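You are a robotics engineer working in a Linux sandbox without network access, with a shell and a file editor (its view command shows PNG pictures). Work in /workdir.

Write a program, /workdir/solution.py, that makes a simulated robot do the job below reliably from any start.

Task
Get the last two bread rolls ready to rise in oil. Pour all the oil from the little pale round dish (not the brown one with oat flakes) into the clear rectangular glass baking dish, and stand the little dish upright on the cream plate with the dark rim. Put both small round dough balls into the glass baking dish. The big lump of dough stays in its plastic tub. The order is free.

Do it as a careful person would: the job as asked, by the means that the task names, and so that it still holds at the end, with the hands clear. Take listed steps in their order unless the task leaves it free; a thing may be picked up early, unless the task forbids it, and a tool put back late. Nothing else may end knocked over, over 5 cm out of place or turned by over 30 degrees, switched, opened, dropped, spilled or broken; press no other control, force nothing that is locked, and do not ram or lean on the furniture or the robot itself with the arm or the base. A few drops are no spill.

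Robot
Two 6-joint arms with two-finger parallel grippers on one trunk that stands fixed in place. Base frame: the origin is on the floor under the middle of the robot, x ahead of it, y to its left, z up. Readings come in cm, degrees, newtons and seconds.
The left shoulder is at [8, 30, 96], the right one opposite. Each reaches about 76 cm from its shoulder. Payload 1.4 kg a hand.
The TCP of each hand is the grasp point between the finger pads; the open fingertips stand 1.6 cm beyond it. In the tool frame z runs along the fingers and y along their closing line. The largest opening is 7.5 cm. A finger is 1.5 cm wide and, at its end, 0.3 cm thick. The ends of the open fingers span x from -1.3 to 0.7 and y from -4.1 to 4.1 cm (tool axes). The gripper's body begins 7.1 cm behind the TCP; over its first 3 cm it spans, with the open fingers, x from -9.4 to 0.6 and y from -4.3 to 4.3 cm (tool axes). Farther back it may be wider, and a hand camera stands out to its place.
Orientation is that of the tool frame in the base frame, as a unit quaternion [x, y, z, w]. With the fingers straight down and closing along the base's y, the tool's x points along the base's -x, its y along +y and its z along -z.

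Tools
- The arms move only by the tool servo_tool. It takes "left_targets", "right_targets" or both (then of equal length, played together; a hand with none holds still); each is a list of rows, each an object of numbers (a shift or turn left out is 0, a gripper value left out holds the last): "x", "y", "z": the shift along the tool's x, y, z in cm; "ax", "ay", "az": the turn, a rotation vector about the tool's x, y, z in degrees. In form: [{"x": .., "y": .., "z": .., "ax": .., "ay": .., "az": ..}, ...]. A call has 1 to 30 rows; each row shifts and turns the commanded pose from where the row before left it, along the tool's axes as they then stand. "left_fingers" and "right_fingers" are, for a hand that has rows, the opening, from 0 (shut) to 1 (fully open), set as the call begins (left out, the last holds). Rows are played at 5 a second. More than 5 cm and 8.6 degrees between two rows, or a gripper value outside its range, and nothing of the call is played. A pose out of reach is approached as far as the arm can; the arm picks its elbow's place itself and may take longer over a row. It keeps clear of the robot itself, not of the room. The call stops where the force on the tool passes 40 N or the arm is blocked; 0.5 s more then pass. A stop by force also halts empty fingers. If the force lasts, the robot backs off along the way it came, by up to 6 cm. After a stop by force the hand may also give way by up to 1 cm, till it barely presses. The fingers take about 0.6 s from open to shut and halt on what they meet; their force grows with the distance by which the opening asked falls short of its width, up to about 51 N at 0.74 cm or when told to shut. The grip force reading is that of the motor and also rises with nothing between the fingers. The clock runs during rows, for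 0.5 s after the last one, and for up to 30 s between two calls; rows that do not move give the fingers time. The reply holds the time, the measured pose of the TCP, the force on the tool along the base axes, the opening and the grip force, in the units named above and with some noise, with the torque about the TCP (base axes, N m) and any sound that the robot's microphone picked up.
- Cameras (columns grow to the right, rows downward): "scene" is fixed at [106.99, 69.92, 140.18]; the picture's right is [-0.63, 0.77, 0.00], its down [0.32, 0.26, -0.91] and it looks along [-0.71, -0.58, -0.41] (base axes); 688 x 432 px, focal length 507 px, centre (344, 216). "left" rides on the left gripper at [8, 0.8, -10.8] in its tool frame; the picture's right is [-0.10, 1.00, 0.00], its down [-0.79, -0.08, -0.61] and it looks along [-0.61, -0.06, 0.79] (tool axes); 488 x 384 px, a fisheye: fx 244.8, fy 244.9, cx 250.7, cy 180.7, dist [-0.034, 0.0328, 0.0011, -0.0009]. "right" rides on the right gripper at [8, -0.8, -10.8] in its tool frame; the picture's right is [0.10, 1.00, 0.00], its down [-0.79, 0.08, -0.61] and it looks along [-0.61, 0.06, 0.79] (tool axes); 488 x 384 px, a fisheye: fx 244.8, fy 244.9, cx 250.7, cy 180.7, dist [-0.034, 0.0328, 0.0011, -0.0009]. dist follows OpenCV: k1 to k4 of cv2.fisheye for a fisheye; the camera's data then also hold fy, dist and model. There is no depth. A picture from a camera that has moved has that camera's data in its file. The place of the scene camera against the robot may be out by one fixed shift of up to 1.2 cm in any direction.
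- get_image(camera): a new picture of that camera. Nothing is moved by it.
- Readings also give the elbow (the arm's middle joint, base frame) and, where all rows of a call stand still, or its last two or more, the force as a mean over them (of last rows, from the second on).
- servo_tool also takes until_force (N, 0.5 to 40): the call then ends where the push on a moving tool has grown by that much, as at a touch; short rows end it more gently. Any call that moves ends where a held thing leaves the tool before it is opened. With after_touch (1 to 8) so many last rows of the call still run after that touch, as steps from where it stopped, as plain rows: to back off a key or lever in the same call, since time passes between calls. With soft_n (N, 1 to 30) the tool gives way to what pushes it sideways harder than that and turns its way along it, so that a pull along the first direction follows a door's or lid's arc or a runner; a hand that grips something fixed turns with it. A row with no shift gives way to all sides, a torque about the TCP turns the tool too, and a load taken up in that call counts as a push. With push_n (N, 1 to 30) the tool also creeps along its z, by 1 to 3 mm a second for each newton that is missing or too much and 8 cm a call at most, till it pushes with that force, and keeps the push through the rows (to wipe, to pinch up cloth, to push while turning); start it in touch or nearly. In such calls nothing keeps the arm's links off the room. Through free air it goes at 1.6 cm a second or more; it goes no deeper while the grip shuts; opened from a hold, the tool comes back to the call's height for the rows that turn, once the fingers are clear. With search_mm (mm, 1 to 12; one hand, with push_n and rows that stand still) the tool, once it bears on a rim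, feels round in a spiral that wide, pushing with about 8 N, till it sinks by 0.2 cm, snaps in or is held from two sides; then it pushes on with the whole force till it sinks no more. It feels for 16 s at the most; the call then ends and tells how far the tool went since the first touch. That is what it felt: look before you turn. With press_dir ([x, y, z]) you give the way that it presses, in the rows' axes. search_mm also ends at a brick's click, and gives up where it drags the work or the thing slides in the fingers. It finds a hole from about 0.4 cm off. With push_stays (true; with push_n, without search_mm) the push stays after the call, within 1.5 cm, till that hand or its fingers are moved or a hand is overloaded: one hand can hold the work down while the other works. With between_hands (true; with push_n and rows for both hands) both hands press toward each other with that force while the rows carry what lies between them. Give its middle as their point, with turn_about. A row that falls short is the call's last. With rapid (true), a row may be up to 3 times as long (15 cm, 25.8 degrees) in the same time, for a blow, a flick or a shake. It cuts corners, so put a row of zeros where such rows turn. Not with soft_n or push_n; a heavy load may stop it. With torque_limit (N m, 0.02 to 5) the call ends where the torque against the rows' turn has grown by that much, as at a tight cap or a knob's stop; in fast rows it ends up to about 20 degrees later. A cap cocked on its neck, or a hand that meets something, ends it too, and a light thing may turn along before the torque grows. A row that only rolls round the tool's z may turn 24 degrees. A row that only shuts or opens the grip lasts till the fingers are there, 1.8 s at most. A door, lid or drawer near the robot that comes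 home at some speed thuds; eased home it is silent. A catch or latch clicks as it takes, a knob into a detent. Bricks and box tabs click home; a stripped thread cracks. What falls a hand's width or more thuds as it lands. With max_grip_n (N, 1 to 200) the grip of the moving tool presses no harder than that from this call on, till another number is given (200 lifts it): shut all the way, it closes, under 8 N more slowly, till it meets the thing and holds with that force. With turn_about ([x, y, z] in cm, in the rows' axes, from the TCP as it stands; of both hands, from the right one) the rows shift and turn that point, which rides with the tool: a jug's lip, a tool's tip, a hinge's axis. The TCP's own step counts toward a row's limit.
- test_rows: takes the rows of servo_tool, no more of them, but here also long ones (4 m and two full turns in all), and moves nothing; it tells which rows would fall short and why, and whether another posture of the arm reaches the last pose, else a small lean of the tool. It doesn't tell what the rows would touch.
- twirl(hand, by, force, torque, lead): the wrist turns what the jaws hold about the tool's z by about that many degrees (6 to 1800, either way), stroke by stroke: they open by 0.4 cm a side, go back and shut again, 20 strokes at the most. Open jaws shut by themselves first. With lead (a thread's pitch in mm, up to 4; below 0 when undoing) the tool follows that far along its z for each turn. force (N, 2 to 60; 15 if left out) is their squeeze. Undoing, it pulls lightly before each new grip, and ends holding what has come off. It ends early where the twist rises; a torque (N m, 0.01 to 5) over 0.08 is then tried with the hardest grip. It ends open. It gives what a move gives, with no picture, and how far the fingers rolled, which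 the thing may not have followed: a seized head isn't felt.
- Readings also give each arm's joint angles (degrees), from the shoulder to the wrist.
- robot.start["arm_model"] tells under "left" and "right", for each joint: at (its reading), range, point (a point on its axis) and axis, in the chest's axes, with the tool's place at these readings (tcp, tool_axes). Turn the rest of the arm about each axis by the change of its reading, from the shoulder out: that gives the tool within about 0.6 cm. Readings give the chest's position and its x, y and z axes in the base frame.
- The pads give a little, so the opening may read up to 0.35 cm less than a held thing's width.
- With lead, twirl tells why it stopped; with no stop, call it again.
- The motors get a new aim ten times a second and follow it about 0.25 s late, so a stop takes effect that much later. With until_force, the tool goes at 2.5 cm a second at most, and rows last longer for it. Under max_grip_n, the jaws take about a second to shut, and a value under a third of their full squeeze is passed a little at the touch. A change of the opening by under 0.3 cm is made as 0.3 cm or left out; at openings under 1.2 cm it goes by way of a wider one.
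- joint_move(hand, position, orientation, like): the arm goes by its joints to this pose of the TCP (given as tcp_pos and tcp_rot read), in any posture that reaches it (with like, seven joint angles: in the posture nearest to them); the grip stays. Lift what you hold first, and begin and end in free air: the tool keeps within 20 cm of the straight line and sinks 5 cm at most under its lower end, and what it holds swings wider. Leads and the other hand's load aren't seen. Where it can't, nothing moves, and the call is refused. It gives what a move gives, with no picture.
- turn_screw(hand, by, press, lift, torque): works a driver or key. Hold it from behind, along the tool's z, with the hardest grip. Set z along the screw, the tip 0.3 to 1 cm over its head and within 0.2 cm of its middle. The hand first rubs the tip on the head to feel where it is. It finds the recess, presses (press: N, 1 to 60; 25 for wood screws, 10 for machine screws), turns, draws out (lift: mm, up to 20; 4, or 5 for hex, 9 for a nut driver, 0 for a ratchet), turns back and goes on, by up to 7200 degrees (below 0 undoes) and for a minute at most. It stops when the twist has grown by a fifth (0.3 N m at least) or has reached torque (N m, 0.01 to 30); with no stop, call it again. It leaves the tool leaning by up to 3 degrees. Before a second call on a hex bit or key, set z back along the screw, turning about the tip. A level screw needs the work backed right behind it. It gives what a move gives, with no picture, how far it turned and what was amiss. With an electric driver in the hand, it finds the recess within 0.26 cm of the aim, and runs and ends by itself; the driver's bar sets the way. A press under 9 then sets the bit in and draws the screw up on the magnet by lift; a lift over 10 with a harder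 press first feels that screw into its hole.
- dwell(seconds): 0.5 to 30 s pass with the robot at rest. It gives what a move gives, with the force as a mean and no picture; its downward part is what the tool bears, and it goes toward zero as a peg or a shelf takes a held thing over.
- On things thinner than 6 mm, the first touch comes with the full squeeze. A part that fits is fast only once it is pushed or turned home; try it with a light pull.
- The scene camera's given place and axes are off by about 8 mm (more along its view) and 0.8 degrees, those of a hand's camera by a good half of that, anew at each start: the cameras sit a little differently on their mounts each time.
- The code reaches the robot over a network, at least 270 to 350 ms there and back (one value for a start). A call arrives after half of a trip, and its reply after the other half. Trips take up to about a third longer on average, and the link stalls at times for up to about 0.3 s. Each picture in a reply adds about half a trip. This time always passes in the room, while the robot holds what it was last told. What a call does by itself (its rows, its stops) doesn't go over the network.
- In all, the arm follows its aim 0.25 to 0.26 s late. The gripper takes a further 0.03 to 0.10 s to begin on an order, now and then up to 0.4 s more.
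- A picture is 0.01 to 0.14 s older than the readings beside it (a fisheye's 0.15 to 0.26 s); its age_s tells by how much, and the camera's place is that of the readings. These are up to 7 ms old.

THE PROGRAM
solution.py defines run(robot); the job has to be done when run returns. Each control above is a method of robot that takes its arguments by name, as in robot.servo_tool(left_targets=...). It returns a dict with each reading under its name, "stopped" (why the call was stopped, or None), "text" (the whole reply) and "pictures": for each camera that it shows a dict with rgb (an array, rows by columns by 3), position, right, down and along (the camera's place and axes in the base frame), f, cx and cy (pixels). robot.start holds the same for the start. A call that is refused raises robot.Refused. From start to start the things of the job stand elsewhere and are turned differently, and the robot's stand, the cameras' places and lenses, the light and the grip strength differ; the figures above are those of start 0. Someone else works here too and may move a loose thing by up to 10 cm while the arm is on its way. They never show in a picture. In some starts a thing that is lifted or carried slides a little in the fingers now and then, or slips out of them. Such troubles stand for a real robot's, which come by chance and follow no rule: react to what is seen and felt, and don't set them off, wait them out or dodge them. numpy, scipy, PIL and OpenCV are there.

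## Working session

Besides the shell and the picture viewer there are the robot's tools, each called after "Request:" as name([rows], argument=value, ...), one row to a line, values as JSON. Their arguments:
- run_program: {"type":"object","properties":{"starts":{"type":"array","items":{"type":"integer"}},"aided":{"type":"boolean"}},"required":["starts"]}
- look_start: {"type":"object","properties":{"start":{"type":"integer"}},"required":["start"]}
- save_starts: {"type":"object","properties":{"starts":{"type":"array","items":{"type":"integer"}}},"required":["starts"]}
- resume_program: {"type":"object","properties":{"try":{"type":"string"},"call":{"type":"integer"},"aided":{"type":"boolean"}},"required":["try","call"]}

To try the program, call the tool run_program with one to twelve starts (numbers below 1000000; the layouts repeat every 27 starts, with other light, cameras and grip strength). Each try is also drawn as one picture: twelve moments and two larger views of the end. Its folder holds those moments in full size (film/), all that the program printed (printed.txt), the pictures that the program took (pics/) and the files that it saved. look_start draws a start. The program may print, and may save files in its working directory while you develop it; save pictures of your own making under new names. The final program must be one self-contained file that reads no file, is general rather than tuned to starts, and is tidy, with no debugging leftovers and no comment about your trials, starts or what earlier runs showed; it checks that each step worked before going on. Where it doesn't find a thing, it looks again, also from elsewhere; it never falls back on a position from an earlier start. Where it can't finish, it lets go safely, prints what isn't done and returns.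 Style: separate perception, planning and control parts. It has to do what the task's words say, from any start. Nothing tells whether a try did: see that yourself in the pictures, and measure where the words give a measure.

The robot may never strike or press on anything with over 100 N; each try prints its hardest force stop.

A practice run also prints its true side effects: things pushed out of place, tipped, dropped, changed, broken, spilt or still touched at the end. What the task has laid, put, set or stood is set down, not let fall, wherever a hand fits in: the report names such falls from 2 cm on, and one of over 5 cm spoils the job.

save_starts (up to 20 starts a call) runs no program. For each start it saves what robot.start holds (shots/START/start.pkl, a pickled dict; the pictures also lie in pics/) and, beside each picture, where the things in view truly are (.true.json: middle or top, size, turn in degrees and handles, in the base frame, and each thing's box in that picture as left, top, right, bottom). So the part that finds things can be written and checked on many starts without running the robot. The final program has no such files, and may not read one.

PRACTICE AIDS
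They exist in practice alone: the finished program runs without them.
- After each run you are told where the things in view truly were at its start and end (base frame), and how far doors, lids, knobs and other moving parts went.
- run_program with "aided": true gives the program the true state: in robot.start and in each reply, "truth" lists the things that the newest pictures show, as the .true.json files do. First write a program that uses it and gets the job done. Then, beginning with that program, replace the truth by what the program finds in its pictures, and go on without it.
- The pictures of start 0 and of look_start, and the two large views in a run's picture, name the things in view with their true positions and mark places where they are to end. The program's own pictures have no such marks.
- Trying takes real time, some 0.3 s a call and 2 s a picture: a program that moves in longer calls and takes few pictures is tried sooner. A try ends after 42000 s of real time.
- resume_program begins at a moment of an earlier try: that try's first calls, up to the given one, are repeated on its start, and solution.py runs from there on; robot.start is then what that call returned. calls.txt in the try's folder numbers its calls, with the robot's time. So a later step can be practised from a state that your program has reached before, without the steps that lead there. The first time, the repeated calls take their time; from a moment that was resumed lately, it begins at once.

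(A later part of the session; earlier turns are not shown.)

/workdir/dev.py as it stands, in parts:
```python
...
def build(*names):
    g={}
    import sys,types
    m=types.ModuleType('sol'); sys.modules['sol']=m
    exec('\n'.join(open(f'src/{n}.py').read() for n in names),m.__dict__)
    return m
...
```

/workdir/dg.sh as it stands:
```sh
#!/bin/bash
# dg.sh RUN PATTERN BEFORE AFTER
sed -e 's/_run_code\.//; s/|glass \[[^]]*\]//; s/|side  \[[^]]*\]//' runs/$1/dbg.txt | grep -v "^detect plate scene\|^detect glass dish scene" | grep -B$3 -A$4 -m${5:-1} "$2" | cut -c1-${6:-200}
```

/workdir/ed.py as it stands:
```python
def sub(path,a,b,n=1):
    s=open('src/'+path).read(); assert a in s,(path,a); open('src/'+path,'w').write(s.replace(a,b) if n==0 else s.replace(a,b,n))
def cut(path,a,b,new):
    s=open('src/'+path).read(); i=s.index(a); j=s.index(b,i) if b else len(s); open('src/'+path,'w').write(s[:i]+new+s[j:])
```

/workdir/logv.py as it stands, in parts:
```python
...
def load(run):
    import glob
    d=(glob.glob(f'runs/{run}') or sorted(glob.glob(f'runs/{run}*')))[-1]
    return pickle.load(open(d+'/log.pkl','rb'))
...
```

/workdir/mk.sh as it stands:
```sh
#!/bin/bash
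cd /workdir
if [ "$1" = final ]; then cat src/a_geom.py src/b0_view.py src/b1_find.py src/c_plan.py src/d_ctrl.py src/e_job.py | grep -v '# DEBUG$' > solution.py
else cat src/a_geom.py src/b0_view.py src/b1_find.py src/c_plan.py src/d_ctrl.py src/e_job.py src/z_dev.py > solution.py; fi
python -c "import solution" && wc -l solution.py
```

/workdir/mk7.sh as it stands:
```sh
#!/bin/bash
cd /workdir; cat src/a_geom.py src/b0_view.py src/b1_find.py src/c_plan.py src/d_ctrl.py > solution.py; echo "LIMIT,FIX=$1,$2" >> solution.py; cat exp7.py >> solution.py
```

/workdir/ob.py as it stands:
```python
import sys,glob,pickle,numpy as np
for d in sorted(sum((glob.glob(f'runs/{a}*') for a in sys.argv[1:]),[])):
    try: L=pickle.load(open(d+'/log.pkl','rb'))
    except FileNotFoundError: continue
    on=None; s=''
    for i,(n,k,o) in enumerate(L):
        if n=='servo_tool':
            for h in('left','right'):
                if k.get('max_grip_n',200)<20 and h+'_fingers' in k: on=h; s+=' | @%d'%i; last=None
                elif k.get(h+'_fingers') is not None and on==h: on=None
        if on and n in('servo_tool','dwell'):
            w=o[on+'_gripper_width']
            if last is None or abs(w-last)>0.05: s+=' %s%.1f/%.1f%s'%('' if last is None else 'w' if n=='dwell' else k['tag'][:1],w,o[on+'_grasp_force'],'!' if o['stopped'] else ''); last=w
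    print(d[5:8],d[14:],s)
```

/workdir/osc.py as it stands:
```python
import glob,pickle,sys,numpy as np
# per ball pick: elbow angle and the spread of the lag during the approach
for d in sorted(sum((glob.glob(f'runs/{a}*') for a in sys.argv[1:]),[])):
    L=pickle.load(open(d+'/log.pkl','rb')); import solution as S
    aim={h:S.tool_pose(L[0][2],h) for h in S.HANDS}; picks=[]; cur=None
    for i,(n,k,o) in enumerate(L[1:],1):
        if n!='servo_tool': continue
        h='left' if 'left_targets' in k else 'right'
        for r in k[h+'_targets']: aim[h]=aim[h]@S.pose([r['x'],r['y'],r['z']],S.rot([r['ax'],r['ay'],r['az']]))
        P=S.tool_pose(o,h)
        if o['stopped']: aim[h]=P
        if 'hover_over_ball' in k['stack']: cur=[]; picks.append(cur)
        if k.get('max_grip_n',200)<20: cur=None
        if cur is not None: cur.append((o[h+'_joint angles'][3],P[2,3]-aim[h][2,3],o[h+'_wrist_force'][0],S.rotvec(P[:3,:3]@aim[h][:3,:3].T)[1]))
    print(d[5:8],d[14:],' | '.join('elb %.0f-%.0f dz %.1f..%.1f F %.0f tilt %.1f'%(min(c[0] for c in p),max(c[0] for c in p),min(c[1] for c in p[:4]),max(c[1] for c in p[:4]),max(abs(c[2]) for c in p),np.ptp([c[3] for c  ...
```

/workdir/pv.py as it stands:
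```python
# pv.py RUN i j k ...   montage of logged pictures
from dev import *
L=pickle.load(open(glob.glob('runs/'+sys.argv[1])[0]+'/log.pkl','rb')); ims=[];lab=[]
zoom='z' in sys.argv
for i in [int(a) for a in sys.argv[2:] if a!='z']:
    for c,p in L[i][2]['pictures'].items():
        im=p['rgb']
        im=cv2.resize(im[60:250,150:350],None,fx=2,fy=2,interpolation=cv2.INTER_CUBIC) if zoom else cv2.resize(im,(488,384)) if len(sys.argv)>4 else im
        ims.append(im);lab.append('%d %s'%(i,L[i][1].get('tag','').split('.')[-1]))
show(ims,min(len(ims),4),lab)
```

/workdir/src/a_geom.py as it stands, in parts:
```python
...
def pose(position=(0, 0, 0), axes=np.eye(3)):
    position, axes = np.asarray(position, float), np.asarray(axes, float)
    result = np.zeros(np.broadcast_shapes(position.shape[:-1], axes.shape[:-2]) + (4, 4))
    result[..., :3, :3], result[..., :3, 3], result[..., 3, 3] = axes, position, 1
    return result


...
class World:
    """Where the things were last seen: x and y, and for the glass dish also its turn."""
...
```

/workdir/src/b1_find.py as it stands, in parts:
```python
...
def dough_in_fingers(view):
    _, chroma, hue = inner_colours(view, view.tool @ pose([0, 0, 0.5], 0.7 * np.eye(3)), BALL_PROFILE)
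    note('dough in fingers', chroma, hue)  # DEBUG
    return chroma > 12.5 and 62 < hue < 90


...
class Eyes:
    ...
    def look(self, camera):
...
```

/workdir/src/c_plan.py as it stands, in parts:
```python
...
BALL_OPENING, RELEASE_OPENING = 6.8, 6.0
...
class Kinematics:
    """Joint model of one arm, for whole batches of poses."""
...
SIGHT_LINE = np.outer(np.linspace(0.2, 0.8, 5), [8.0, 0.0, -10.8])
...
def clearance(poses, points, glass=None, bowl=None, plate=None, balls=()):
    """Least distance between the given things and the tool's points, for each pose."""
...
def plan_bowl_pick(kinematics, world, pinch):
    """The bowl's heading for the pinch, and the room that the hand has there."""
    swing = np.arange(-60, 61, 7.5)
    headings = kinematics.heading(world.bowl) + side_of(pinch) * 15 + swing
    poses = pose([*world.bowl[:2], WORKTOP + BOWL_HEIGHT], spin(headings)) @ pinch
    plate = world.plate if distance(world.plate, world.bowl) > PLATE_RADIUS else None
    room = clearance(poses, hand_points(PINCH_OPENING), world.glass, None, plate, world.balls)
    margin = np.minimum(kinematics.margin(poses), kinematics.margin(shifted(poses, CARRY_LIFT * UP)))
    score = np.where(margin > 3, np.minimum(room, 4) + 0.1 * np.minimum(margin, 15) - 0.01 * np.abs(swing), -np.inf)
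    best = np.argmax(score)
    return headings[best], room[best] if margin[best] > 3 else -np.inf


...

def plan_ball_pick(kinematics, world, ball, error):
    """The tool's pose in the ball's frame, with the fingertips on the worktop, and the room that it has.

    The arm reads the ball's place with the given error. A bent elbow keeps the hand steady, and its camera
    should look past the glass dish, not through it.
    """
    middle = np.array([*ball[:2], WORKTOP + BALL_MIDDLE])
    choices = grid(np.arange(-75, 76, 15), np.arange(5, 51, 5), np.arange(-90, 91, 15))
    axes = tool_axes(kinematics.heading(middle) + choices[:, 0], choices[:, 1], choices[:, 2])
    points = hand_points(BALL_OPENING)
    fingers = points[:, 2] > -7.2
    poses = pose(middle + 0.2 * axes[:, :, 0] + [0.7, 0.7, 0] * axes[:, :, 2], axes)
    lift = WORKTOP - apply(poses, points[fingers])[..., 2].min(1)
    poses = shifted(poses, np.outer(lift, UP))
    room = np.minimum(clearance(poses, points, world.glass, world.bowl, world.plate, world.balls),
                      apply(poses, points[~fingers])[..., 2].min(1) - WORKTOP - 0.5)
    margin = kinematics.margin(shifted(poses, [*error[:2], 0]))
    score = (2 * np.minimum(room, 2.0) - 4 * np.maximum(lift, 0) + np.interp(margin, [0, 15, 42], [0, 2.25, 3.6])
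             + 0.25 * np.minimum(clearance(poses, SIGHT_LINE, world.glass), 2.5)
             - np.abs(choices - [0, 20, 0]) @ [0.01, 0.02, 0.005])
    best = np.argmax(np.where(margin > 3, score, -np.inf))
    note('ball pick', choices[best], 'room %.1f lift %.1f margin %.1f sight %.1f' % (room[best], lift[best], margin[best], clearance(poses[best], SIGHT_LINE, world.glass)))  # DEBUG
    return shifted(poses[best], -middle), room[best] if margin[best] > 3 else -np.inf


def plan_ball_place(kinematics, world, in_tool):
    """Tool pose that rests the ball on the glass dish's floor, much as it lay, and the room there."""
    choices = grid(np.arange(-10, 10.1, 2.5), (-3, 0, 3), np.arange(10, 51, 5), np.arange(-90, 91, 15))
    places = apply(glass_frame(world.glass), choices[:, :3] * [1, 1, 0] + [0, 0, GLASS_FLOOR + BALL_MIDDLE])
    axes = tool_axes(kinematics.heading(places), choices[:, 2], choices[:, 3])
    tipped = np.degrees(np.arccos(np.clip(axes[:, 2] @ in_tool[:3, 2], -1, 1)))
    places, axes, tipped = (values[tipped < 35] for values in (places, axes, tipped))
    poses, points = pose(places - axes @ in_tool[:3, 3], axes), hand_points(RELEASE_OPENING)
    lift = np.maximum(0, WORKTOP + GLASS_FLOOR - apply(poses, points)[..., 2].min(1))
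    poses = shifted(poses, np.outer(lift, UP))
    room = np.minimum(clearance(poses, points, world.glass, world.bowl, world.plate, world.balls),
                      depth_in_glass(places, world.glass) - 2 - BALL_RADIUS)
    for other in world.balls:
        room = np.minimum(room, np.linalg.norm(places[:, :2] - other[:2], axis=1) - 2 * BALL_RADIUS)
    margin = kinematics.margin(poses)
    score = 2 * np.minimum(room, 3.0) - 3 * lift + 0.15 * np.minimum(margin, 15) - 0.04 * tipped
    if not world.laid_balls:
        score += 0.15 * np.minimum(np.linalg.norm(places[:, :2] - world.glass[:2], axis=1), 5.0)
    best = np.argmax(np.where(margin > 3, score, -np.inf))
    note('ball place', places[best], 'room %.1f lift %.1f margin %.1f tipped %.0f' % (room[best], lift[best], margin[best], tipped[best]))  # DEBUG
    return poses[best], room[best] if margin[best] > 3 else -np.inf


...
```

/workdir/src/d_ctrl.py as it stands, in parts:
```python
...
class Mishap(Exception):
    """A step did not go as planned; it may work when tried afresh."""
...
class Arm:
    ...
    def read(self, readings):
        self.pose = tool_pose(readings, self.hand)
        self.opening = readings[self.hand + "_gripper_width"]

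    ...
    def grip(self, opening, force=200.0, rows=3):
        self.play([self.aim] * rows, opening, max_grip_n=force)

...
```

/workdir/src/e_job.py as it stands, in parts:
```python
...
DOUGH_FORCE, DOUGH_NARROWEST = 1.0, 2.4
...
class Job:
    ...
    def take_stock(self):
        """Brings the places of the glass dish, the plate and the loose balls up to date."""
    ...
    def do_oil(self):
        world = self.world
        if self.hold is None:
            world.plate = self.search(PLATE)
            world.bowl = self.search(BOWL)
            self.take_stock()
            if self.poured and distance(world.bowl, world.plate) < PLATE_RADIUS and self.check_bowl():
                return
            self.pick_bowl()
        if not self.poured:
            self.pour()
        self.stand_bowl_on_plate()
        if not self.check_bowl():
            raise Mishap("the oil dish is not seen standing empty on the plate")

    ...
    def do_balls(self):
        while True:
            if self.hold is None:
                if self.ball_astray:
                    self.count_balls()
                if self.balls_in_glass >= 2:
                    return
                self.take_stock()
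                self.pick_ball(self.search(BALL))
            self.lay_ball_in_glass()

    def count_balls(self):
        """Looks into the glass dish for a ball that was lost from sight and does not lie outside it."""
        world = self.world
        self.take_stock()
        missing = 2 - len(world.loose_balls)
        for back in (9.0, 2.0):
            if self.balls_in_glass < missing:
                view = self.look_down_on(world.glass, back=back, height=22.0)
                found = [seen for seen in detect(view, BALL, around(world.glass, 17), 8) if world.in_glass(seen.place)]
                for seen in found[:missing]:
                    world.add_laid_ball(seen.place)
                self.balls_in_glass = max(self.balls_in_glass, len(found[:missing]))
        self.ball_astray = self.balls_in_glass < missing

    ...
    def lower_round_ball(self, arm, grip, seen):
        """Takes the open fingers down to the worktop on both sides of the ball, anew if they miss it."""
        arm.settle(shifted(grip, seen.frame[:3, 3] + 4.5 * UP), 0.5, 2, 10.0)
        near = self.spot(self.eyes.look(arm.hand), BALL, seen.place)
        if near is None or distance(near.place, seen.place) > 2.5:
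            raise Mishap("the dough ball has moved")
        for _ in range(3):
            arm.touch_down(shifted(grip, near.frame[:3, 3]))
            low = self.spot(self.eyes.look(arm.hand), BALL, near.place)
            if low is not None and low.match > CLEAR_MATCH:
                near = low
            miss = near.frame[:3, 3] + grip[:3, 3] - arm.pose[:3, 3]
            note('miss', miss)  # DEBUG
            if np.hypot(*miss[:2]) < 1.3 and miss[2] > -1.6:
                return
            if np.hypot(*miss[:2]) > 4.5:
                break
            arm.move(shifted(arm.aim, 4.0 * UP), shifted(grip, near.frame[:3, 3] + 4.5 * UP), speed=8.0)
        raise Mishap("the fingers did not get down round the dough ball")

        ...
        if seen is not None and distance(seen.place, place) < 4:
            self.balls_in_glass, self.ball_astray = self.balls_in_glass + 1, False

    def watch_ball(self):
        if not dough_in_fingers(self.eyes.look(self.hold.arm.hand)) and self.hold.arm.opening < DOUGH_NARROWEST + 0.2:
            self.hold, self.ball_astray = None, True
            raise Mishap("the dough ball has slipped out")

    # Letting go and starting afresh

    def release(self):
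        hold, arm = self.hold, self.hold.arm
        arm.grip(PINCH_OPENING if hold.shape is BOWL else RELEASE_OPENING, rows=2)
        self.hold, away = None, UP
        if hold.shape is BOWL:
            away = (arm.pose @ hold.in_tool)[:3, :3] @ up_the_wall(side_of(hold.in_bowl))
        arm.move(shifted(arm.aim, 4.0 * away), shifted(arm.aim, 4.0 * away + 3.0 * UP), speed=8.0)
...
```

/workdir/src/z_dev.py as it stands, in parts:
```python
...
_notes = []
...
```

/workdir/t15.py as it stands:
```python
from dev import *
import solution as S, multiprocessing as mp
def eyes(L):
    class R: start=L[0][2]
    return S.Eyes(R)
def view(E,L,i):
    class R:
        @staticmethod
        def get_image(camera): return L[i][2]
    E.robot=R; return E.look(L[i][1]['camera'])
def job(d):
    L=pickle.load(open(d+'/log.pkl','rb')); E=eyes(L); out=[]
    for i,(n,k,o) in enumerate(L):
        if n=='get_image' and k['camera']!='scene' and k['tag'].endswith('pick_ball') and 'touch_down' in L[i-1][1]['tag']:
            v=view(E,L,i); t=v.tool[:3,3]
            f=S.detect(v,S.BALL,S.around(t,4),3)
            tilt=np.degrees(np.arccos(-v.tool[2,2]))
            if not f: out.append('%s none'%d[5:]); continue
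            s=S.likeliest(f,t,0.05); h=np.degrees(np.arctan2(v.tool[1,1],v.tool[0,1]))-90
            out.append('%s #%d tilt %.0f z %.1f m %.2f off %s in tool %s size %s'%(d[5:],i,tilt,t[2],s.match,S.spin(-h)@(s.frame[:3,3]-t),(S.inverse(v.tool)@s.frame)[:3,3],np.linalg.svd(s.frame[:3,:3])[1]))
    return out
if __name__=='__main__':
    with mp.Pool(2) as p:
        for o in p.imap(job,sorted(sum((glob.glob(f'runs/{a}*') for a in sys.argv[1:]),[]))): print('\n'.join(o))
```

```bash
cd /workdir; ./dg.sh 039_start41017 "DROPPED" 9 40 1 200; python ob.py 039; python osc.py 039; grep -h "^miss" runs/039*/dbg.txt | tr '\n' ' '; grep -h "ball pick" runs/039*/dbg.txt | tr '\n' ';' | sed 's/ball pick//g'
```

```text
  left t=109.5 aim [59.43 36.9  91.45] lag [-0.03 -0.32  0.4 ] [-0.4 -0.7 -0.4] open 4.33 F [-1.0, 0.6, -0.2] 
  wait open 3.95
  wait open 3.93
  left t=115.6 aim [59.43 36.9  93.45] lag [-0.26 -0.34 -0.14] [-0.5  0.3 -0.3] open 3.93 F [-8.1, -2.0, -3.3] 
  wait open 3.56
  wait open 3.56
  left t=121.2 aim [59.43 36.9  93.45] lag [-0.31 -0.33  0.12] [-0.3  0.7 -0.3] open 2.90 F [0.5, 0.3, 0.4] stopped in row 2 (left hand): the held thing left the tool; the commanded pose is now the me
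  left t=122.9 aim [59.12 36.57 93.57] lag [ 0.    0.02 -0.02] [-0.1  0.  -0. ] open 6.01 F [-1.5, -0.5, -1.0] 
  left t=127.1 aim [59.12 36.57 93.57] lag [0.02 0.02 0.  ] [ 0.  -0.  -0.1] open 2.93 F [-1.9, 0.1, -0.6] 
DROPPED
PIC #71 left lay_ball_in_glass._w.watch_ball 
dough in fingers 5.8741717 57.619915
ball place [57.36 15.36 92.25] room 3.7 lift 0.1 margin 26.4 tipped 10
  left t=132.8 aim [ 57.55  15.31 100.27] lag [-0.14  0.39 -0.05] [-0.2  0.2 -0.1] open 2.53 F [-8.2, 2.5, -3.0] 
PIC #73 scene do_balls.lay_ball_in_glass.glance 
PIC #74 left lay_ball_in_glass._w.watch_ball 
dough in fingers 4.095104 59.078415
MISHAP the dough ball has slipped out
  left t=138.9 aim [ 28.  46. 112.] lag [ 3.32 -2.8  -1.45] [-2.5  2.6 -2. ] open 2.44 F [1.2, -0.8, 0.0] stopped in row 19 (left hand): the held thing left the tool; the commanded pose is now the mea
MISHAP stopped in row 19 (left hand): the held thing left the tool; the commanded pose is now the measured one
  left t=140.6 aim [ 28.  46. 112.] lag [ 0.04  0.08 -0.07] [0.  0.2 0.3] open 2.44 F [4.5, 1.4, 5.7] 
PIC #77 scene count_balls.take_stock.glance 
PIC #78 scene do_balls.count_balls.take_stock 
detect dough ball scene [('0.67*', [44.8, 14.1, 0.0]), ('0.63c', [38.8, -15.3, 0.0]), ('0.55c', [37.0, -13.7, 0.0]), ('0.54c', [34.4, 23.8, 0.0])]
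  left t=147.5 aim [ 43.8   17.92 112.  ] lag [ 0.08  0.07 -0.14] [ 0.2  0.1 -0.2] open 7.50 F [-1.2, 1.4, -1.9] 
PIC #80 left do_balls.count_balls.look_down_on 
detect dough ball hand [('0.67*', [44.4, 14.4, 0.0]), ('0.67', [44.3, 14.4, 0.0]), ('0.49c', [61.6, 9.7, 0.0]), ('0.49c', [61.6, 9.7, 0.0])] [0.02 0.06] [44.39 14.42 92.25]
  left t=151.2 aim [ 50.47  15.79 112.  ] lag [-0.09  0.03 -0.5 ] [ 0.1  0.7 -0.2] open 7.50 F [-3.2, 1.5, -4.0] 
PIC #82 left do_balls.count_balls.look_down_on 
detect dough ball hand [('0.49c', [62.1, 9.9, 0.0]), ('0.49c', [62.2, 9.9, 0.0]), ('0.45c', [66.6, 15.2, 0.0]), ('0.45c', [66.7, 15.3, 0.0])]
PIC #83 scene do_balls.take_stock.glance 
PIC #84 scene do_balls.take_stock 
detect dough ball scene [('0.67*', [44.9, 14.1, 0.0]), ('0.64c', [38.8, -15.4, 0.0]), ('0.64c', [38.8, -15.3, 0.0]), ('0.57c', [37.1, -13.5, 0.0])]
PIC #85 scene do_balls.search 
detect dough ball scene [('0.67*', [44.8, 14.1, 0.0]), ('0.58c', [37.0, -13.7, 0.0]), ('0.54c', [38.8, -15.3, 0.0]), ('0.52c', [34.4, 23.9, 0.0])]
  left t=161.8 aim [ 28.  46. 112.] lag [ 0.23  0.13 -0.1 ] [ 0.1 -0.1  0. ] open 7.50 F [2.6, 0.3, 2.7] 
  right t=166.1 aim [ 34.13 -14.37 109.  ] lag [-0.01 -0.24 -0.03] [ 0.2 -0.1 -0.2] open 7.50 F [-2.6, -2.0, -3.2] 
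PIC #88 right do_balls.search.look_down_on 
detect dough ball hand [('0.61c', [60.8, -16.0, 0.0]), ('0.59c', [38.5, -15.8, 0.0]), ('0.59c', [38.6, -15.7, 0.0]), ('0.42c', [30.6, -11.1, 0.0])]
  right t=172.0 aim [ 28. -46. 112.] lag [-0.12  0.29 -0.12] [-0.2  0.1 -0.2] open 7.50 F [-1.6, 2.2, -2.6] 
  left t=174.3 aim [ 37.38  39.41 109.  ] lag [-0.11  0.11  0.1 ] [ 0.1 -0.5 -0.3] open 7.50 F [-5.6, -0.2, -4.7] 
PIC #91 left do_balls.search.look_down_on 
detect dough ball hand [('0.50c', [30.0, 53.2, 0.0]), ('0.39c', [61.6, 28.2, 0.0]), ('0.38c', [55.9, 50.7, 0.0]), ('0.36c', [55.3, 28.2, 0.0])]
  left t=179.0 aim [ 39.46  18.85 109.  ] lag [0.02 0.23 0.13] [-0.1 -0.2  0.6] open 7.50 F [-4.5, 2.4, -3.3] 
PIC #93 left do_balls.search.look_down_on 
detect dough ball hand [('0.67*', [44.2, 14.3, 0.0]), ('0.47c', [44.1, 21.7, 0.0]), ('0.46c', [61.4, 9.6, 0.0]), ('0.46c', [61.3, 9.6, 0.0])] [-0.07  0.11] [44.2  14.26 92.3 ]
  left t=184.7 aim [ 28.  46. 112.] lag [-0.1  -0.06 -0.17] [ 0.2 -0.1  0.1] open 7.50 F [-0.8, -3.0, -3.8] 
  right t=189.6 aim [ 51.85 -15.77 109.  ] lag [ 0.26 -0.25 -0.78] [-0.6  0.7 -0.2] open 7.50 F [5.5, 0.9, 2.8] 
PIC #96 right do_balls.search.look_down_on 
detect dough ball hand [('0.47c', [72.5, -10.0, 0.0]), ('0.47c', [72.4, -10.1, 0.0]), ('0.47c', [72.5, -10.0, 0.0]), ('0.38c', [63.4, -24.6, 0.0])]
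039 366781  | @31 4.0/0.2 w3.9/0.8 w3.5/0.0 l3.1/1.2 | @67 4.2/1.3 w3.8/0.8
039 41012  | @30 4.0/0.7 w3.6/1.2 | @35 2.6/2.1 | @37 2.3/1.6! | @71 4.2/1.7 l3.8/0.8
039 41013  | @29 4.0/0.5 w3.6/1.2 | @62 4.4/1.1 _4.0/1.5 | @69 3.2/2.0! | @71 2.3/0.1
039 41014  | @39 3.8/0.5 l3.3/1.0 | @73 4.6/0.5 w4.2/1.3 _3.8/2.0
039 41015  | @37 4.3/0.8 _3.9/1.0 | @42 3.1/2.4! | @44 2.4/0.1 | @65 3.1/0.8 w2.8/0.9 _2.4/1.1! | @96 3.6/1.2 _3.2/1.2 | @143 3.4/0.3 w3.0/1.6
039 41016  | @30 4.0/0.2 w3.6/0.9 w2.8/2.7 | @65 4.2/0.9 _3.8/1.7
039 41017  | @29 3.7/1.7 _3.4/1.5 | @62 4.3/1.1 w4.0/1.9 w3.6/1.1 | @68 2.9/1.3! | @70 2.9/0.8 l2.5/1.3 p2.4/0.2!
039 41018  | @30 3.6/1.4 | @37 3.3/0.4! | @39 2.3/0.0 | @66 4.3/1.2 w3.9/1.8
039 41020  | @31 3.7/0.5 | @35 3.0/2.0! | @37 3.0/1.1 l2.6/1.0 | @68 4.4/0.7 _4.0/0.9
039 41021  | @29 4.0/0.1 w3.6/0.9 | @60 4.2/2.1 w3.9/1.9 | @66 3.2/0.9! | @68 2.4/0.1 | @98 3.4/0.4 w3.0/3.0
039 366781 elb 69-92 dz -0.4..0.3 F 8 tilt 2.0 | elb 39-72 dz -0.9..0.5 F 10 tilt 2.0
039 41012 elb 68-88 dz 0.4..0.6 F 9 tilt 0.7 | elb 44-69 dz -0.8..0.4 F 12 tilt 2.2
039 41013 elb 74-91 dz 0.3..0.7 F 4 tilt 0.4 | elb 44-65 dz -0.0..1.1 F 6 tilt 2.1
039 41014 elb 64-86 dz -0.5..0.3 F 8 tilt 2.2 | elb 40-66 dz -1.1..0.4 F 7 tilt 2.1
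039 41015 elb 41-41 dz 0.3..0.3 F 8 tilt 0.0 | elb 29-56 dz -0.9..-0.2 F 12 tilt 2.3 | elb 42-67 dz 0.1..0.6 F 7 tilt 1.4 | elb 45-64 dz -0.0..0.5 F 11 tilt 0.6 | elb 26-75 dz -0.5..0.1 F 10 tilt 1.0 | elb 27-55 dz 0.4..1.3 F 8 tilt 1.1
039 41016 elb 74-96 dz -0.3..0.2 F 7 tilt 1.1 | elb 34-70 dz -0.8..0.2 F 12 tilt 2.2
039 41017 elb 70-89 dz 0.6..0.7 F 5 tilt 0.1 | elb 44-71 dz -0.7..0.9 F 12 tilt 2.3
039 41018 elb 66-87 dz -0.1..0.4 F 5 tilt 1.4 | elb 25-57 dz -1.0..0.6 F 12 tilt 2.0
039 41020 elb 66-87 dz -0.4..0.2 F 8 tilt 2.3 | elb 30-65 dz -0.9..0.6 F 8 tilt 2.0
039 41021 elb 78-96 dz 0.4..0.6 F 5 tilt 0.6 | elb 50-72 dz -0.1..0.5 F 6 tilt 0.9 | elb 53-75 dz -0.6..0.7 F 9 tilt 1.3
miss [-0.32 -0.04 -0.57] miss [-0.49 -0.07 -0.61] miss [ 0.06  0.07 -0.39] miss [ 0.21  0.13 -0.55] miss [ 0.46  0.22 -0.59] miss [ 0.22  0.24 -0.31] miss [-2.83 -0.15 -0.39] miss [ 0.19  0.23 -0.4 ] miss [-0.04  0.14 -0.48] miss [ 0.19  0.06 -0.99] miss [ 0.1  -0.48 -1.13] miss [-0.03  0.05 -0.76] miss [-0.13 -0.06 -2.  ] miss [-0.09 -0.03 -1.86] miss [ 0.16 -0.06 -1.54] miss [-0.29 -0.08 -0.77] miss [-0.34  0.05 -0.84] miss [ 0.01 -0.05 -0.22] miss [ 0.53 -0.07 -0.34] miss [-0.03  0.13 -0.38] miss [ 0.01  0.01 -0.35] miss [-0.08  0.23 -0.54] miss [-0.11  0.47 -0.63] miss [ 0.28 -0.05 -0.42] miss [ 0.21 -0.   -0.42] miss [ 0.14 -0.03  0.44]  [ 0. 25.  0.] room 3.1 lift -0.0 margin 47.1 sight 8.3; [ 0. 40.  0.] room 2.9 lift -0.1 margin 44.5 sight 8.2; [ 0. 25.  0.] room 3.2 lift -0.0 margin 46.6 sight 6.9; [ 0. 40.  0.] room 3.2 lift -0.1 margin 47.4 sight 7.7; [ 0. 20.  0.] room 2.8 lift -0.0 margin 42.5 sight 5.2; [ 0. 30.  0.] room 2.0 lift -0.1 margin 45.9 sight 5.3; [ 0. 25.  0.] room 3.0 lift -0.0 margin 45.8 sight 6.7; [ 0. 40.  0.] room 2.0 lift -0.1 margin 44.6 sight 6.2; [60. 20.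  0.] room 1.9 lift -0.0 margin 22.7 sight -0.2; [-45.  45.   0.] room 1.3 lift -0.2 margin 26.3 sight 7.0; [60. 20.  0.] room 2.0 lift -0.0 margin 22.7 sight -0.2; [60. 15.  0.] room 2.2 lift -0.0 margin 18.7 sight 0.3; [-45.  45.   0.] room 1.0 lift -0.2 margin 35.4 sight 6.6; [-45.  45.   0.] room 1.0 lift -0.2 margin 34.7 sight 6.6; [ 0. 20.  0.] room 2.4 lift -0.0 margin 42.6 sight 5.8; [ 0. 30.  0.] room 2.5 lift -0.1 margin 44.3 sight 6.6; [ 0. 20.  0.] room 2.1 lift -0.0 margin 41.9 sight 7.5; [-15.  35.   0.] room 2.3 lift -0.1 margin 48.2 sight 7.9; [-15.  25.   0.] room 2.6 lift -0.0 margin 45.1 sight 8.2; [-45.  45.   0.] room 0.9 lift -0.2 margin 34.0 sight 6.7; [ 0. 20.  0.] room 3.4 lift -0.0 margin 40.4 sight 8.2; [ 0. 35.  0.] room 4.4 lift -0.1 margin 41.5 sight 9.6; [ 0. 20.  0.] room 3.3 lift -0.0 margin 43.7 sight 6.6; [ 0. 30.  0.] room 3.0 lift -0.1 margin 47.4 sight 6.8; [ 0. 30.  0.] room 3.0 lift -0.1 margin 48.5 sight 6.8;
```

```bash
cd /workdir; ./dg.sh 039_start41015 "DROPPED" 3 150 1 170 | grep -v "scene.*glance\|^  left"
```

```text
DROPPED
PIC #45 left lay_ball_in_glass._w.watch_ball 
dough in fingers 1.5125121 -86.76023
MISHAP the dough ball has slipped out
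PIC #48 scene do_balls.count_balls.take_stock 
detect dough ball scene [('0.73*', [49.1, 46.6, 0.0]), ('0.61*', [60.9, 46.2, 0.0]), ('0.54c', [45.3, -3.0, 0.0]), ('0.47c', [57.0, 4.3, 0.0])]
PIC #50 scene do_balls.take_stock 
detect dough ball scene [('0.72*', [49.1, 46.6, 0.0]), ('0.65*', [61.0, 46.2, 0.0]), ('0.52c', [45.3, -3.1, 0.0]), ('0.48c', [57.1, 4.3, 0.0])]
PIC #51 scene do_balls.search 
detect dough ball scene [('0.73*', [49.1, 46.6, 0.0]), ('0.67*', [61.0, 46.2, 0.0]), ('0.53c', [45.3, -3.1, 0.0]), ('0.48c', [57.0, 4.3, 0.0])]
PIC #53 left do_balls.search.look_down_on 
detect dough ball hand [('0.87*', [48.7, 46.4, 0.0]), ('0.87', [48.7, 46.4, 0.0]), ('0.66*', [61.1, 47.0, 0.0]), ('0.66', [61.1, 47.1, 0.0])] [0.05 0.03] [48.71 46.37 91.
PIC #54 scene pick_ball.hover_over_ball.choose_ball_grip 
detect dough ball scene [('0.70*', [49.1, 46.6, 0.0]), ('0.33c', [53.5, 43.8, 0.0])]
ball pick [60. 20.  0.] room 2.0 lift -0.0 margin 22.7 sight -0.2
PIC #56 left _p.pick_ball.hover_over_ball 
detect dough ball hand [('0.78*', [48.9, 46.5, 0.0]), ('0.78', [48.9, 46.5, 0.0]), ('0.24c', [52.4, 42.0, 0.0])] [-0.02  0.01] [48.93 46.52 91.54]
PIC #59 left pick_ball._l.lower_round_ball 
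detect dough ball hand [('0.60*', [48.4, 47.5, 0.0]), ('0.60', [48.4, 47.5, 0.0]), ('0.18c', [49.4, 41.9, 0.0])] [-0.01  0.05] [48.43 47.48 91.18]
PIC #64 left pick_ball._l.lower_round_ball 
detect dough ball hand [('0.46', [48.0, 44.9, 0.0]), ('0.46', [48.7, 49.6, 0.0]), ('0.29c', [51.3, 53.4, 0.0])]
detect dough ball hand [('0.46', [48.0, 44.9, 0.0]), ('0.43', [63.7, 49.2, 0.0]), ('0.41c', [58.6, 41.8, 0.0]), ('0.41c', [35.8, 48.7, 0.0])]
detect dough ball hand [('0.46*', [48.0, 44.9, 0.0]), ('0.46*', [48.7, 49.6, 0.0])] [0.09 0.06] [47.98 44.93 92.68]
miss [ 0.1  -0.48 -1.13]
  wait open 2.75
  wait open 2.75
MISHAP stopped in row 1 (left hand): the held thing left the tool; the commanded pose is now the measured one
  wait open 2.35
PIC #70 left recover._w.watch_ball 
dough in fingers 16.813786 76.41889
PIC #71 left lay_ball_in_glass._w.watch_ball 
dough in fingers 17.516382 76.53494
ball place [48.23 30.02 92.25] room 3.2 lift 0.0 margin 40.1 tipped 0
PIC #74 left lay_ball_in_glass._w.watch_ball 
dough in fingers 15.095181 77.15355
PIC #76 left lay_ball_in_glass._w.watch_ball 
dough in fingers 4.5435534 -46.689796
MISHAP the dough ball has slipped out
PIC #79 scene do_balls.count_balls.take_stock 
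detect dough ball scene [('0.73*', [48.8, 46.5, 0.0]), ('0.59*', [61.0, 46.3, 0.0]), ('0.53c', [45.3, -3.0, 0.0]), ('0.50c', [35.6, 34.7, 0.0])]
PIC #81 scene do_balls.take_stock 
detect dough ball scene [('0.74*', [48.8, 46.5, 0.0]), ('0.60*', [60.9, 46.2, 0.0]), ('0.52c', [45.3, -3.0, 0.0]), ('0.50c', [35.6, 34.8, 0.0])]
PIC #82 scene do_balls.search 
detect dough ball scene [('0.73*', [48.8, 46.5, 0.0]), ('0.60*', [61.0, 46.3, 0.0]), ('0.54c', [45.3, -3.1, 0.0]), ('0.47c', [57.0, 4.3, 0.0])]
PIC #84 left do_balls.search.look_down_on 
detect dough ball hand [('0.75*', [60.8, 47.1, 0.0]), ('0.74', [60.9, 47.1, 0.0]), ('0.74', [61.0, 47.1, 0.0]), ('0.74*', [48.5, 46.3, 0.0])] [-0.08  0.02] [60.85 47.1  9
PIC #85 scene pick_ball.hover_over_ball.choose_ball_grip 
detect dough ball scene [('0.74*', [48.8, 46.5, 0.0]), ('0.32c', [53.4, 43.8, 0.0])]
ball pick [60. 15.  0.] room 2.2 lift -0.0 margin 18.7 sight 0.3
PIC #87 left _p.pick_ball.hover_over_ball 
detect dough ball hand [('0.63*', [48.7, 46.7, 0.0]), ('0.63', [48.7, 46.6, 0.0]), ('0.22c', [48.0, 41.5, 0.0])] [-0.06  0.05] [48.67 46.67 91.11]
PIC #90 left pick_ball._l.lower_round_ball 
detect dough ball hand [('0.65*', [48.2, 46.9, 0.0]), ('0.64', [48.2, 46.7, 0.0]), ('0.25c', [47.8, 42.1, 0.0])] [ 0.05 -0.01] [48.16 46.91 91.56]
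PIC #95 left pick_ball._l.lower_round_ball 
detect dough ball hand [('0.54*', [49.1, 50.1, 0.0]), ('0.44', [47.9, 46.9, 0.0]), ('0.44', [47.7, 45.4, 0.0])] [-0.03 -0.06] [49.07 50.13 90.09]
miss [-0.03  0.05 -0.76]
  wait open 3.63
  wait open 3.23
PIC #100 left lay_ball_in_glass._w.watch_ball 
dough in fingers 16.481108 76.614876
ball place [45.81 30.43 92.25] room 4.2 lift 0.0 margin 34.9 tipped 0
PIC #103 left lay_ball_in_glass._w.watch_ball 
dough in fingers 22.698965 77.781815
PIC #105 left lay_ball_in_glass._w.watch_ball 
dough in fingers 22.114468 78.652054
PIC #108 left do_balls.lay_ball_in_glass 
detect dough ball hand [('0.63*', [45.0, 30.2, 0.0]), ('0.63', [45.0, 30.2, 0.0]), ('0.32c', [44.2, 34.6, 0.0])] [-0.02  0.04] [44.98 30.16 92.36]
PIC #110 scene do_balls.take_stock 
detect dough ball scene [('0.65*', [45.2, 31.0, 0.0]), ('0.58*', [60.9, 46.2, 0.0]), ('0.52c', [45.3, -3.0, 0.0]), ('0.51c', [35.6, 34.8, 0.0])]
PIC #111 scene do_balls.search 
detect dough ball scene [('0.61*', [45.2, 31.0, 0.0]), ('0.59*', [60.9, 46.2, 0.0]), ('0.54c', [45.3, -3.0, 0.0]), ('0.48c', [57.0, 4.3, 0.0])]
PIC #113 left do_balls.search.look_down_on 
detect dough ball hand [('0.74*', [60.5, 46.0, 0.0]), ('0.74', [60.5, 46.0, 0.0]), ('0.38c', [73.8, 36.8, 0.0]), ('0.35c', [65.2, 35.1, 0.0])] [ 0.03 -0.01] [60.48 45.97 
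PIC #114 scene pick_ball.hover_over_ball.choose_ball_grip 
detect dough ball scene [('0.66*', [61.0, 46.2, 0.0]), ('0.61', [61.0, 46.2, 0.0])]
ball pick [-45.  45.   0.] room 1.0 lift -0.2 margin 35.4 sight 6.6
PIC #116 left _p.pick_ball.hover_over_ball 
detect dough ball hand [('0.48c', [61.0, 45.7, 0.0]), ('0.48c', [61.0, 45.7, 0.0]), ('0.29c', [56.8, 43.3, 0.0])]
detect dough ball hand [('0.48c', [61.0, 45.7, 0.0]), ('0.48c', [61.0, 45.7, 0.0]), ('0.46c', [63.7, 36.7, 0.0]), ('0.46c', [63.7, 36.8, 0.0])]
detect dough ball hand [('0.48c', [61.0, 45.7, 0.0]), ('0.48c', [61.0, 45.7, 0.0])]
MISHAP the dough ball is not where it was
PIC #119 scene do_balls.take_stock 
detect dough ball scene [('0.66*', [61.0, 46.2, 0.0]), ('0.63*', [45.2, 31.0, 0.0]), ('0.52c', [45.3, -3.0, 0.0]), ('0.47c', [57.0, 4.4, 0.0])]
PIC #120 scene do_balls.search 
detect dough ball scene [('0.59*', [60.9, 46.2, 0.0]), ('0.56*', [45.1, 31.0, 0.0]), ('0.52c', [45.3, -3.0, 0.0]), ('0.50c', [35.7, 34.7, 0.0])]
PIC #122 left do_balls.search.look_down_on 
detect dough ball hand [('0.73*', [60.7, 45.8, 0.0]), ('0.73', [60.6, 45.8, 0.0]), ('0.46c', [57.9, 42.6, 0.0]), ('0.39c', [73.9, 36.6, 0.0])] [ 0.06 -0.04] [60.7  45.81 
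PIC #123 scene pick_ball.hover_over_ball.choose_ball_grip 
detect dough ball scene [('0.61*', [60.9, 46.2, 0.0]), ('0.61', [61.0, 46.2, 0.0])]
ball pick [-45.  45.   0.] room 1.0 lift -0.2 margin 34.7 sight 6.6
PIC #125 left _p.pick_ball.hover_over_ball 
detect dough ball hand [('0.53*', [60.8, 45.8, 0.0]), ('0.53', [60.8, 45.8, 0.0]), ('0.42', [56.2, 43.1, 0.0])] [-0.11  0.06] [60.85 45.79 92.02]
PIC #128 left pick_ball._l.lower_round_ball 
detect dough ball hand [('0.52*', [60.4, 46.0, 0.0]), ('0.50', [60.8, 45.8, 0.0]), ('0.36', [63.8, 44.2, 0.0])] [-0.22 -0.09] [60.46 46.   91.08]
PIC #132 left pick_ball._l.lower_round_ball 
detect dough ball hand [('0.43', [61.7, 45.3, 0.0]), ('0.43', [61.8, 45.3, 0.0]), ('0.39', [60.0, 45.9, 0.0])]
detect dough ball hand [('0.51c', [75.2, 31.3, 0.0]), ('0.43', [61.8, 45.2, 0.0]), ('0.43', [61.8, 45.3, 0.0]), ('0.39', [60.0, 45.9, 0.0])]
detect dough ball hand [('0.43*', [61.8, 45.3, 0.0]), ('0.39', [60.0, 45.9, 0.0])] [0.06 0.09] [61.76 45.28 90.8 ]
miss [-0.13 -0.06 -2.  ]
PIC #137 left pick_ball._l.lower_round_ball 
detect dough ball hand [('0.46', [61.4, 45.3, 0.0]), ('0.45', [61.9, 45.1, 0.0]), ('0.38', [58.2, 47.6, 0.0])]
```

```bash
cd /workdir; python pv.py 039_start41017 71 74; cp v/a.png v/b.png; python pv.py 039_start41015 z 59 64 70 74 95 116 128 132; python - <<'E'
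import cv2,numpy as np
a=cv2.imread('/workdir/v/a.png'); b=cv2.imread('/workdir/v/b.png')
b=np.pad(b,((0,0),(0,a.shape[1]-b.shape[1]),(0,0))); cv2.imwrite('/workdir/v/a.png',np.vstack([b,a]))
E
```

```text
(no output)
```

View /workdir/v/a.png

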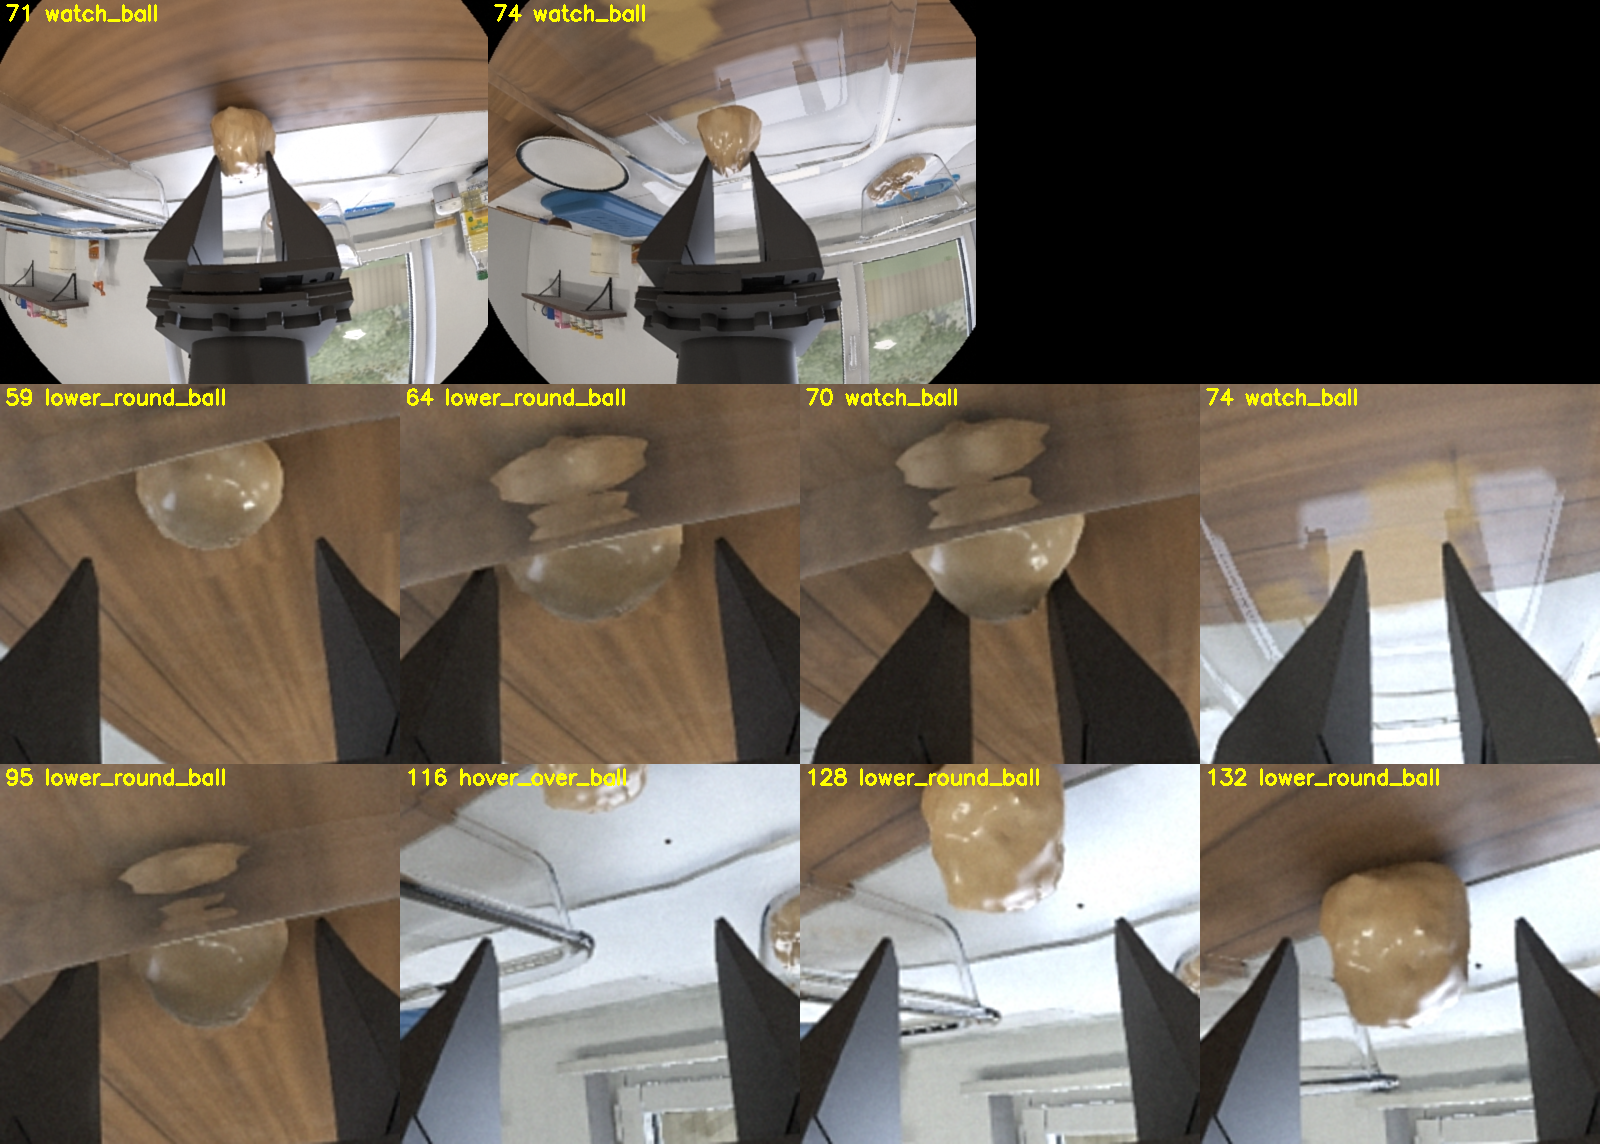

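```bash
cd /workdir; cat > t19.py <<'E'
from dev import *
import inspect
S=build('a_geom','b0_view','b1_find','c_plan'); S.note=lambda *a:None
src=open('src/c_plan.py').read(); src=src[src.index('def plan_ball_pick'):src.index('def plan_ball_place')]
exec(src.replace('    best = np.argmax','    return choices, score, room, lift, margin, clearance(poses, SIGHT_LINE, world.glass)\n    best = np.argmax'),S.__dict__)
L=pickle.load(open('runs/039_start41015/log.pkl','rb')); K=S.Kinematics(L[0][2],'left')
for g,b,o in (([53.5,29.2,175],[48,45.9],[60.9,46.1]),([53.5,29.2,175],[60.9,46.1],None)):
    w=S.World(glass=np.array(g),loose_balls=[np.array(o)] if o else [])
    c,s,r,l,m,si=S.plan_ball_pick(K,w,np.array(b),np.zeros(2)); s=np.where(m>3,s,-99)
    for sel in (si>-9,si>1.5):
        for i in np.argsort(-np.where(sel,s,-99))[:6]: print(c[i],'score %.2f room %.1f lift %.1f margin %.0f sight %.1f'%(s[i],r[i],l[i],m[i],si[i]))
        print()
E
python t19.py
```

```text
[60. 10.  0.] score 5.68 room 2.1 lift -0.1 margin 16 sight 0.8
[ 45.  10. -15.] score 5.57 room 2.2 lift 0.1 margin 19 sight 0.8
[ 30.   5. -30.] score 5.46 room 2.5 lift 0.1 margin 14 sight 1.1
[ 15.   5. -45.] score 5.42 room 2.6 lift 0.1 margin 15 sight 1.1
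[ 45.  15. -15.] score 5.42 room 2.0 lift 0.2 margin 25 sight 0.6
[ 45.   5. -15.] score 5.37 room 2.5 lift -0.0 margin 13 sight 1.0

[-45.   5. -90.] score 3.39 room 1.7 lift 0.2 margin 10 sight 1.5
[-45.  10. -90.] score 3.36 room 1.8 lift 0.5 margin 16 sight 1.7
[-30.  15. -75.] score 3.13 room 1.9 lift 0.8 margin 26 sight 1.6
[-60.  50.   0.] score 3.05 room 0.0 lift -0.3 margin 41 sight 5.5
[-45.  15. -90.] score 2.99 room 2.0 lift 0.8 margin 22 sight 1.8
[-60.  45.   0.] score 2.97 room -0.1 lift -0.2 margin 44 sight 5.6

[-45.  45.   0.] score 4.49 room 0.8 lift -0.2 margin 33 sight 6.5
[-45.  50.   0.] score 4.24 room 0.5 lift -0.3 margin 42 sight 6.5
[-30.  45.   0.] score 4.11 room 0.3 lift -0.2 margin 46 sight 5.9
[-30.  50.   0.] score 4.08 room 0.4 lift -0.3 margin 54 sight 5.9
[-30.  40.   0.] score 3.82 room 0.3 lift -0.1 margin 36 sight 5.9
[-45.  40.   0.] score 3.78 room 0.7 lift -0.1 margin 21 sight 6.5

[-45.  45.   0.] score 4.49 room 0.8 lift -0.2 margin 33 sight 6.5
[-45.  50.   0.] score 4.24 room 0.5 lift -0.3 margin 42 sight 6.5
[-30.  45.   0.] score 4.11 room 0.3 lift -0.2 margin 46 sight 5.9
[-30.  50.   0.] score 4.08 room 0.4 lift -0.3 margin 54 sight 5.9
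[-30.  40.   0.] score 3.82 room 0.3 lift -0.1 margin 36 sight 5.9
[-45.  40.   0.] score 3.78 room 0.7 lift -0.1 margin 21 sight 6.5
```

```bash
cd /workdir; python - <<'E'
from ed import *
sub('c_plan.py','+ 0.25 * np.minimum(clearance(poses, SIGHT_LINE','+ 0.5 * np.minimum(clearance(poses, SIGHT_LINE')
sub('e_job.py','miss[2] > -1.6','miss[2] > -2.1')
sub('b1_find.py','pose([0, 0, 0.5], 0.7 * np.eye(3))','pose([0.3, 0, 1.2], 0.45 * np.eye(3))')
cut('e_job.py','    def watch_ball','    # Letting go','''    def watch_ball(self):
        """Fingers that have run to their stop and show no dough are empty; they open so as to carry nothing off."""
        arm = self.hold.arm
        if arm.opening < DOUGH_NARROWEST + 0.2 and not dough_in_fingers(self.eyes.look(arm.hand)):
            self.hold, self.ball_astray = None, True
            arm.grip(RELEASE_OPENING, rows=2)
            raise Mishap("the dough ball has slipped out")

''')
sub('e_job.py','''                if self.ball_astray:
                    self.count_balls()
                if self.balls_in_glass >= 2:
                    return
                self.take_stock()
''','''                self.take_stock()
                if self.ball_astray:
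                    self.count_balls()
                if self.balls_in_glass >= 2 and not self.world.loose_balls:
                    return
''')
sub('e_job.py','''        self.take_stock()
        missing = 2''','''        missing = 2''')
E
./mk.sh; ls shots | wc -l; cat data.py | head -30; cat > t20.py <<'E'
from t15 import *
def job(d):
    L=pickle.load(open(d+'/log.pkl','rb')); E=eyes(L); out=[]; vals=[]
    last=L[0][2]
    for i,(n,k,o) in enumerate(L):
        if n in('servo_tool','dwell'): last=o
        if n=='get_image' and 'watch_ball' in k['tag']:
            v=view(E,L,i); S._notes.clear(); S.dough_in_fingers(v); c,h=map(float,S._notes[0].split()[3:5]); vals.append('%.0f/%.0f%s'%(c,h,'' if last[k['camera']+'_gripper_width']>(3.2 if '036' in d else 2.6) else '*'))
    return d[5:]+' '+' '.join(vals)
if __name__=='__main__':
    with mp.Pool(2) as p:
        for o in p.imap(job,sorted(sum((glob.glob(f'runs/{a}*') for a in sys.argv[1:]),[]))): print(o)
E
OMP_NUM_THREADS=1 python t20.py 036 039
```

```text
1412 solution.py
40
import pickle,json,os
def shot(i):
    s=pickle.load(open(f'shots/{i}/start.pkl','rb'))
    t={}
    for c in('scene','left','right'):
        for th in json.load(open(f'shots/{i}/pics/000_{c}.true.json'))['things']:
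            t[(th['name'],str(th.get('centre')))]=th
    return s,tdict(t.values())
def tdict(ths):
    T={'balls':[]}
    for th in ths:
        n=th['name']
        if n=='oil dish':T['bowl']=th
        elif n=='side plate':T['plate']=th
        elif n=='glass baking dish':T['glass']=th
        elif n=='dough ball':T['balls'].append(th)
    return T
def ids(): return sorted(int(d) for d in os.listdir('shots'))
036_start41012 25/77 25/78 25/78 27/76 28/78 27/77
036_start41013 26/76 24/77 25/76 26/77 27/80 27/79
036_start41014 23/78 23/77* 23/77* 23/78* 23/78* 27/78 26/79 26/77
036_start41015 18/76 22/79 21/79 25/75 26/79 24/78
036_start41016 23/76* 20/78* 20/79* 10/67*
036_start41017 27/76 20/75 23/75 26/78 25/79 24/77
036_start41018 23/79 24/80 24/80 25/75 26/81 26/81
036_start41019 22/75 22/77* 22/76* 25/77 24/78 25/77
036_start41020 23/78* 21/77* 9/70* 8/73* 26/79 22/77 19/75
036_start41021 26/75 23/77 24/77 24/74 25/78 24/76
036_start41022 25/78 24/79* 24/80* 26/77 28/81 27/79
036_start688880 20/75 23/77 23/78 26/73 27/78 26/76
039_start366781 22/77 23/79 23/78 22/76 20/77 21/77
039_start41012 22/75* 22/76* 28/80* 26/79* 24/75 24/78 25/78
039_start41013 25/77 24/78 24/76 25/75 0/-87*
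039_start41014 26/75 29/79 27/78 25/76 25/78 24/78
039_start41015 3/-91* 19/76* 20/76* 16/77* 6/-54* 17/77 23/78 23/79 25/75 24/80 24/78
039_start41016 19/75 20/78 19/79 22/77 23/79 21/78
039_start41017 26/76 20/76 22/76 23/76 21/76*
039_start41018 24/81 4/136* 26/74 25/81 25/81
039_start41020 22/78 20/75 18/75 24/78 22/76 20/75
039_start41021 24/75 23/78 24/77 1/-85* 23/72 26/78 26/77
```

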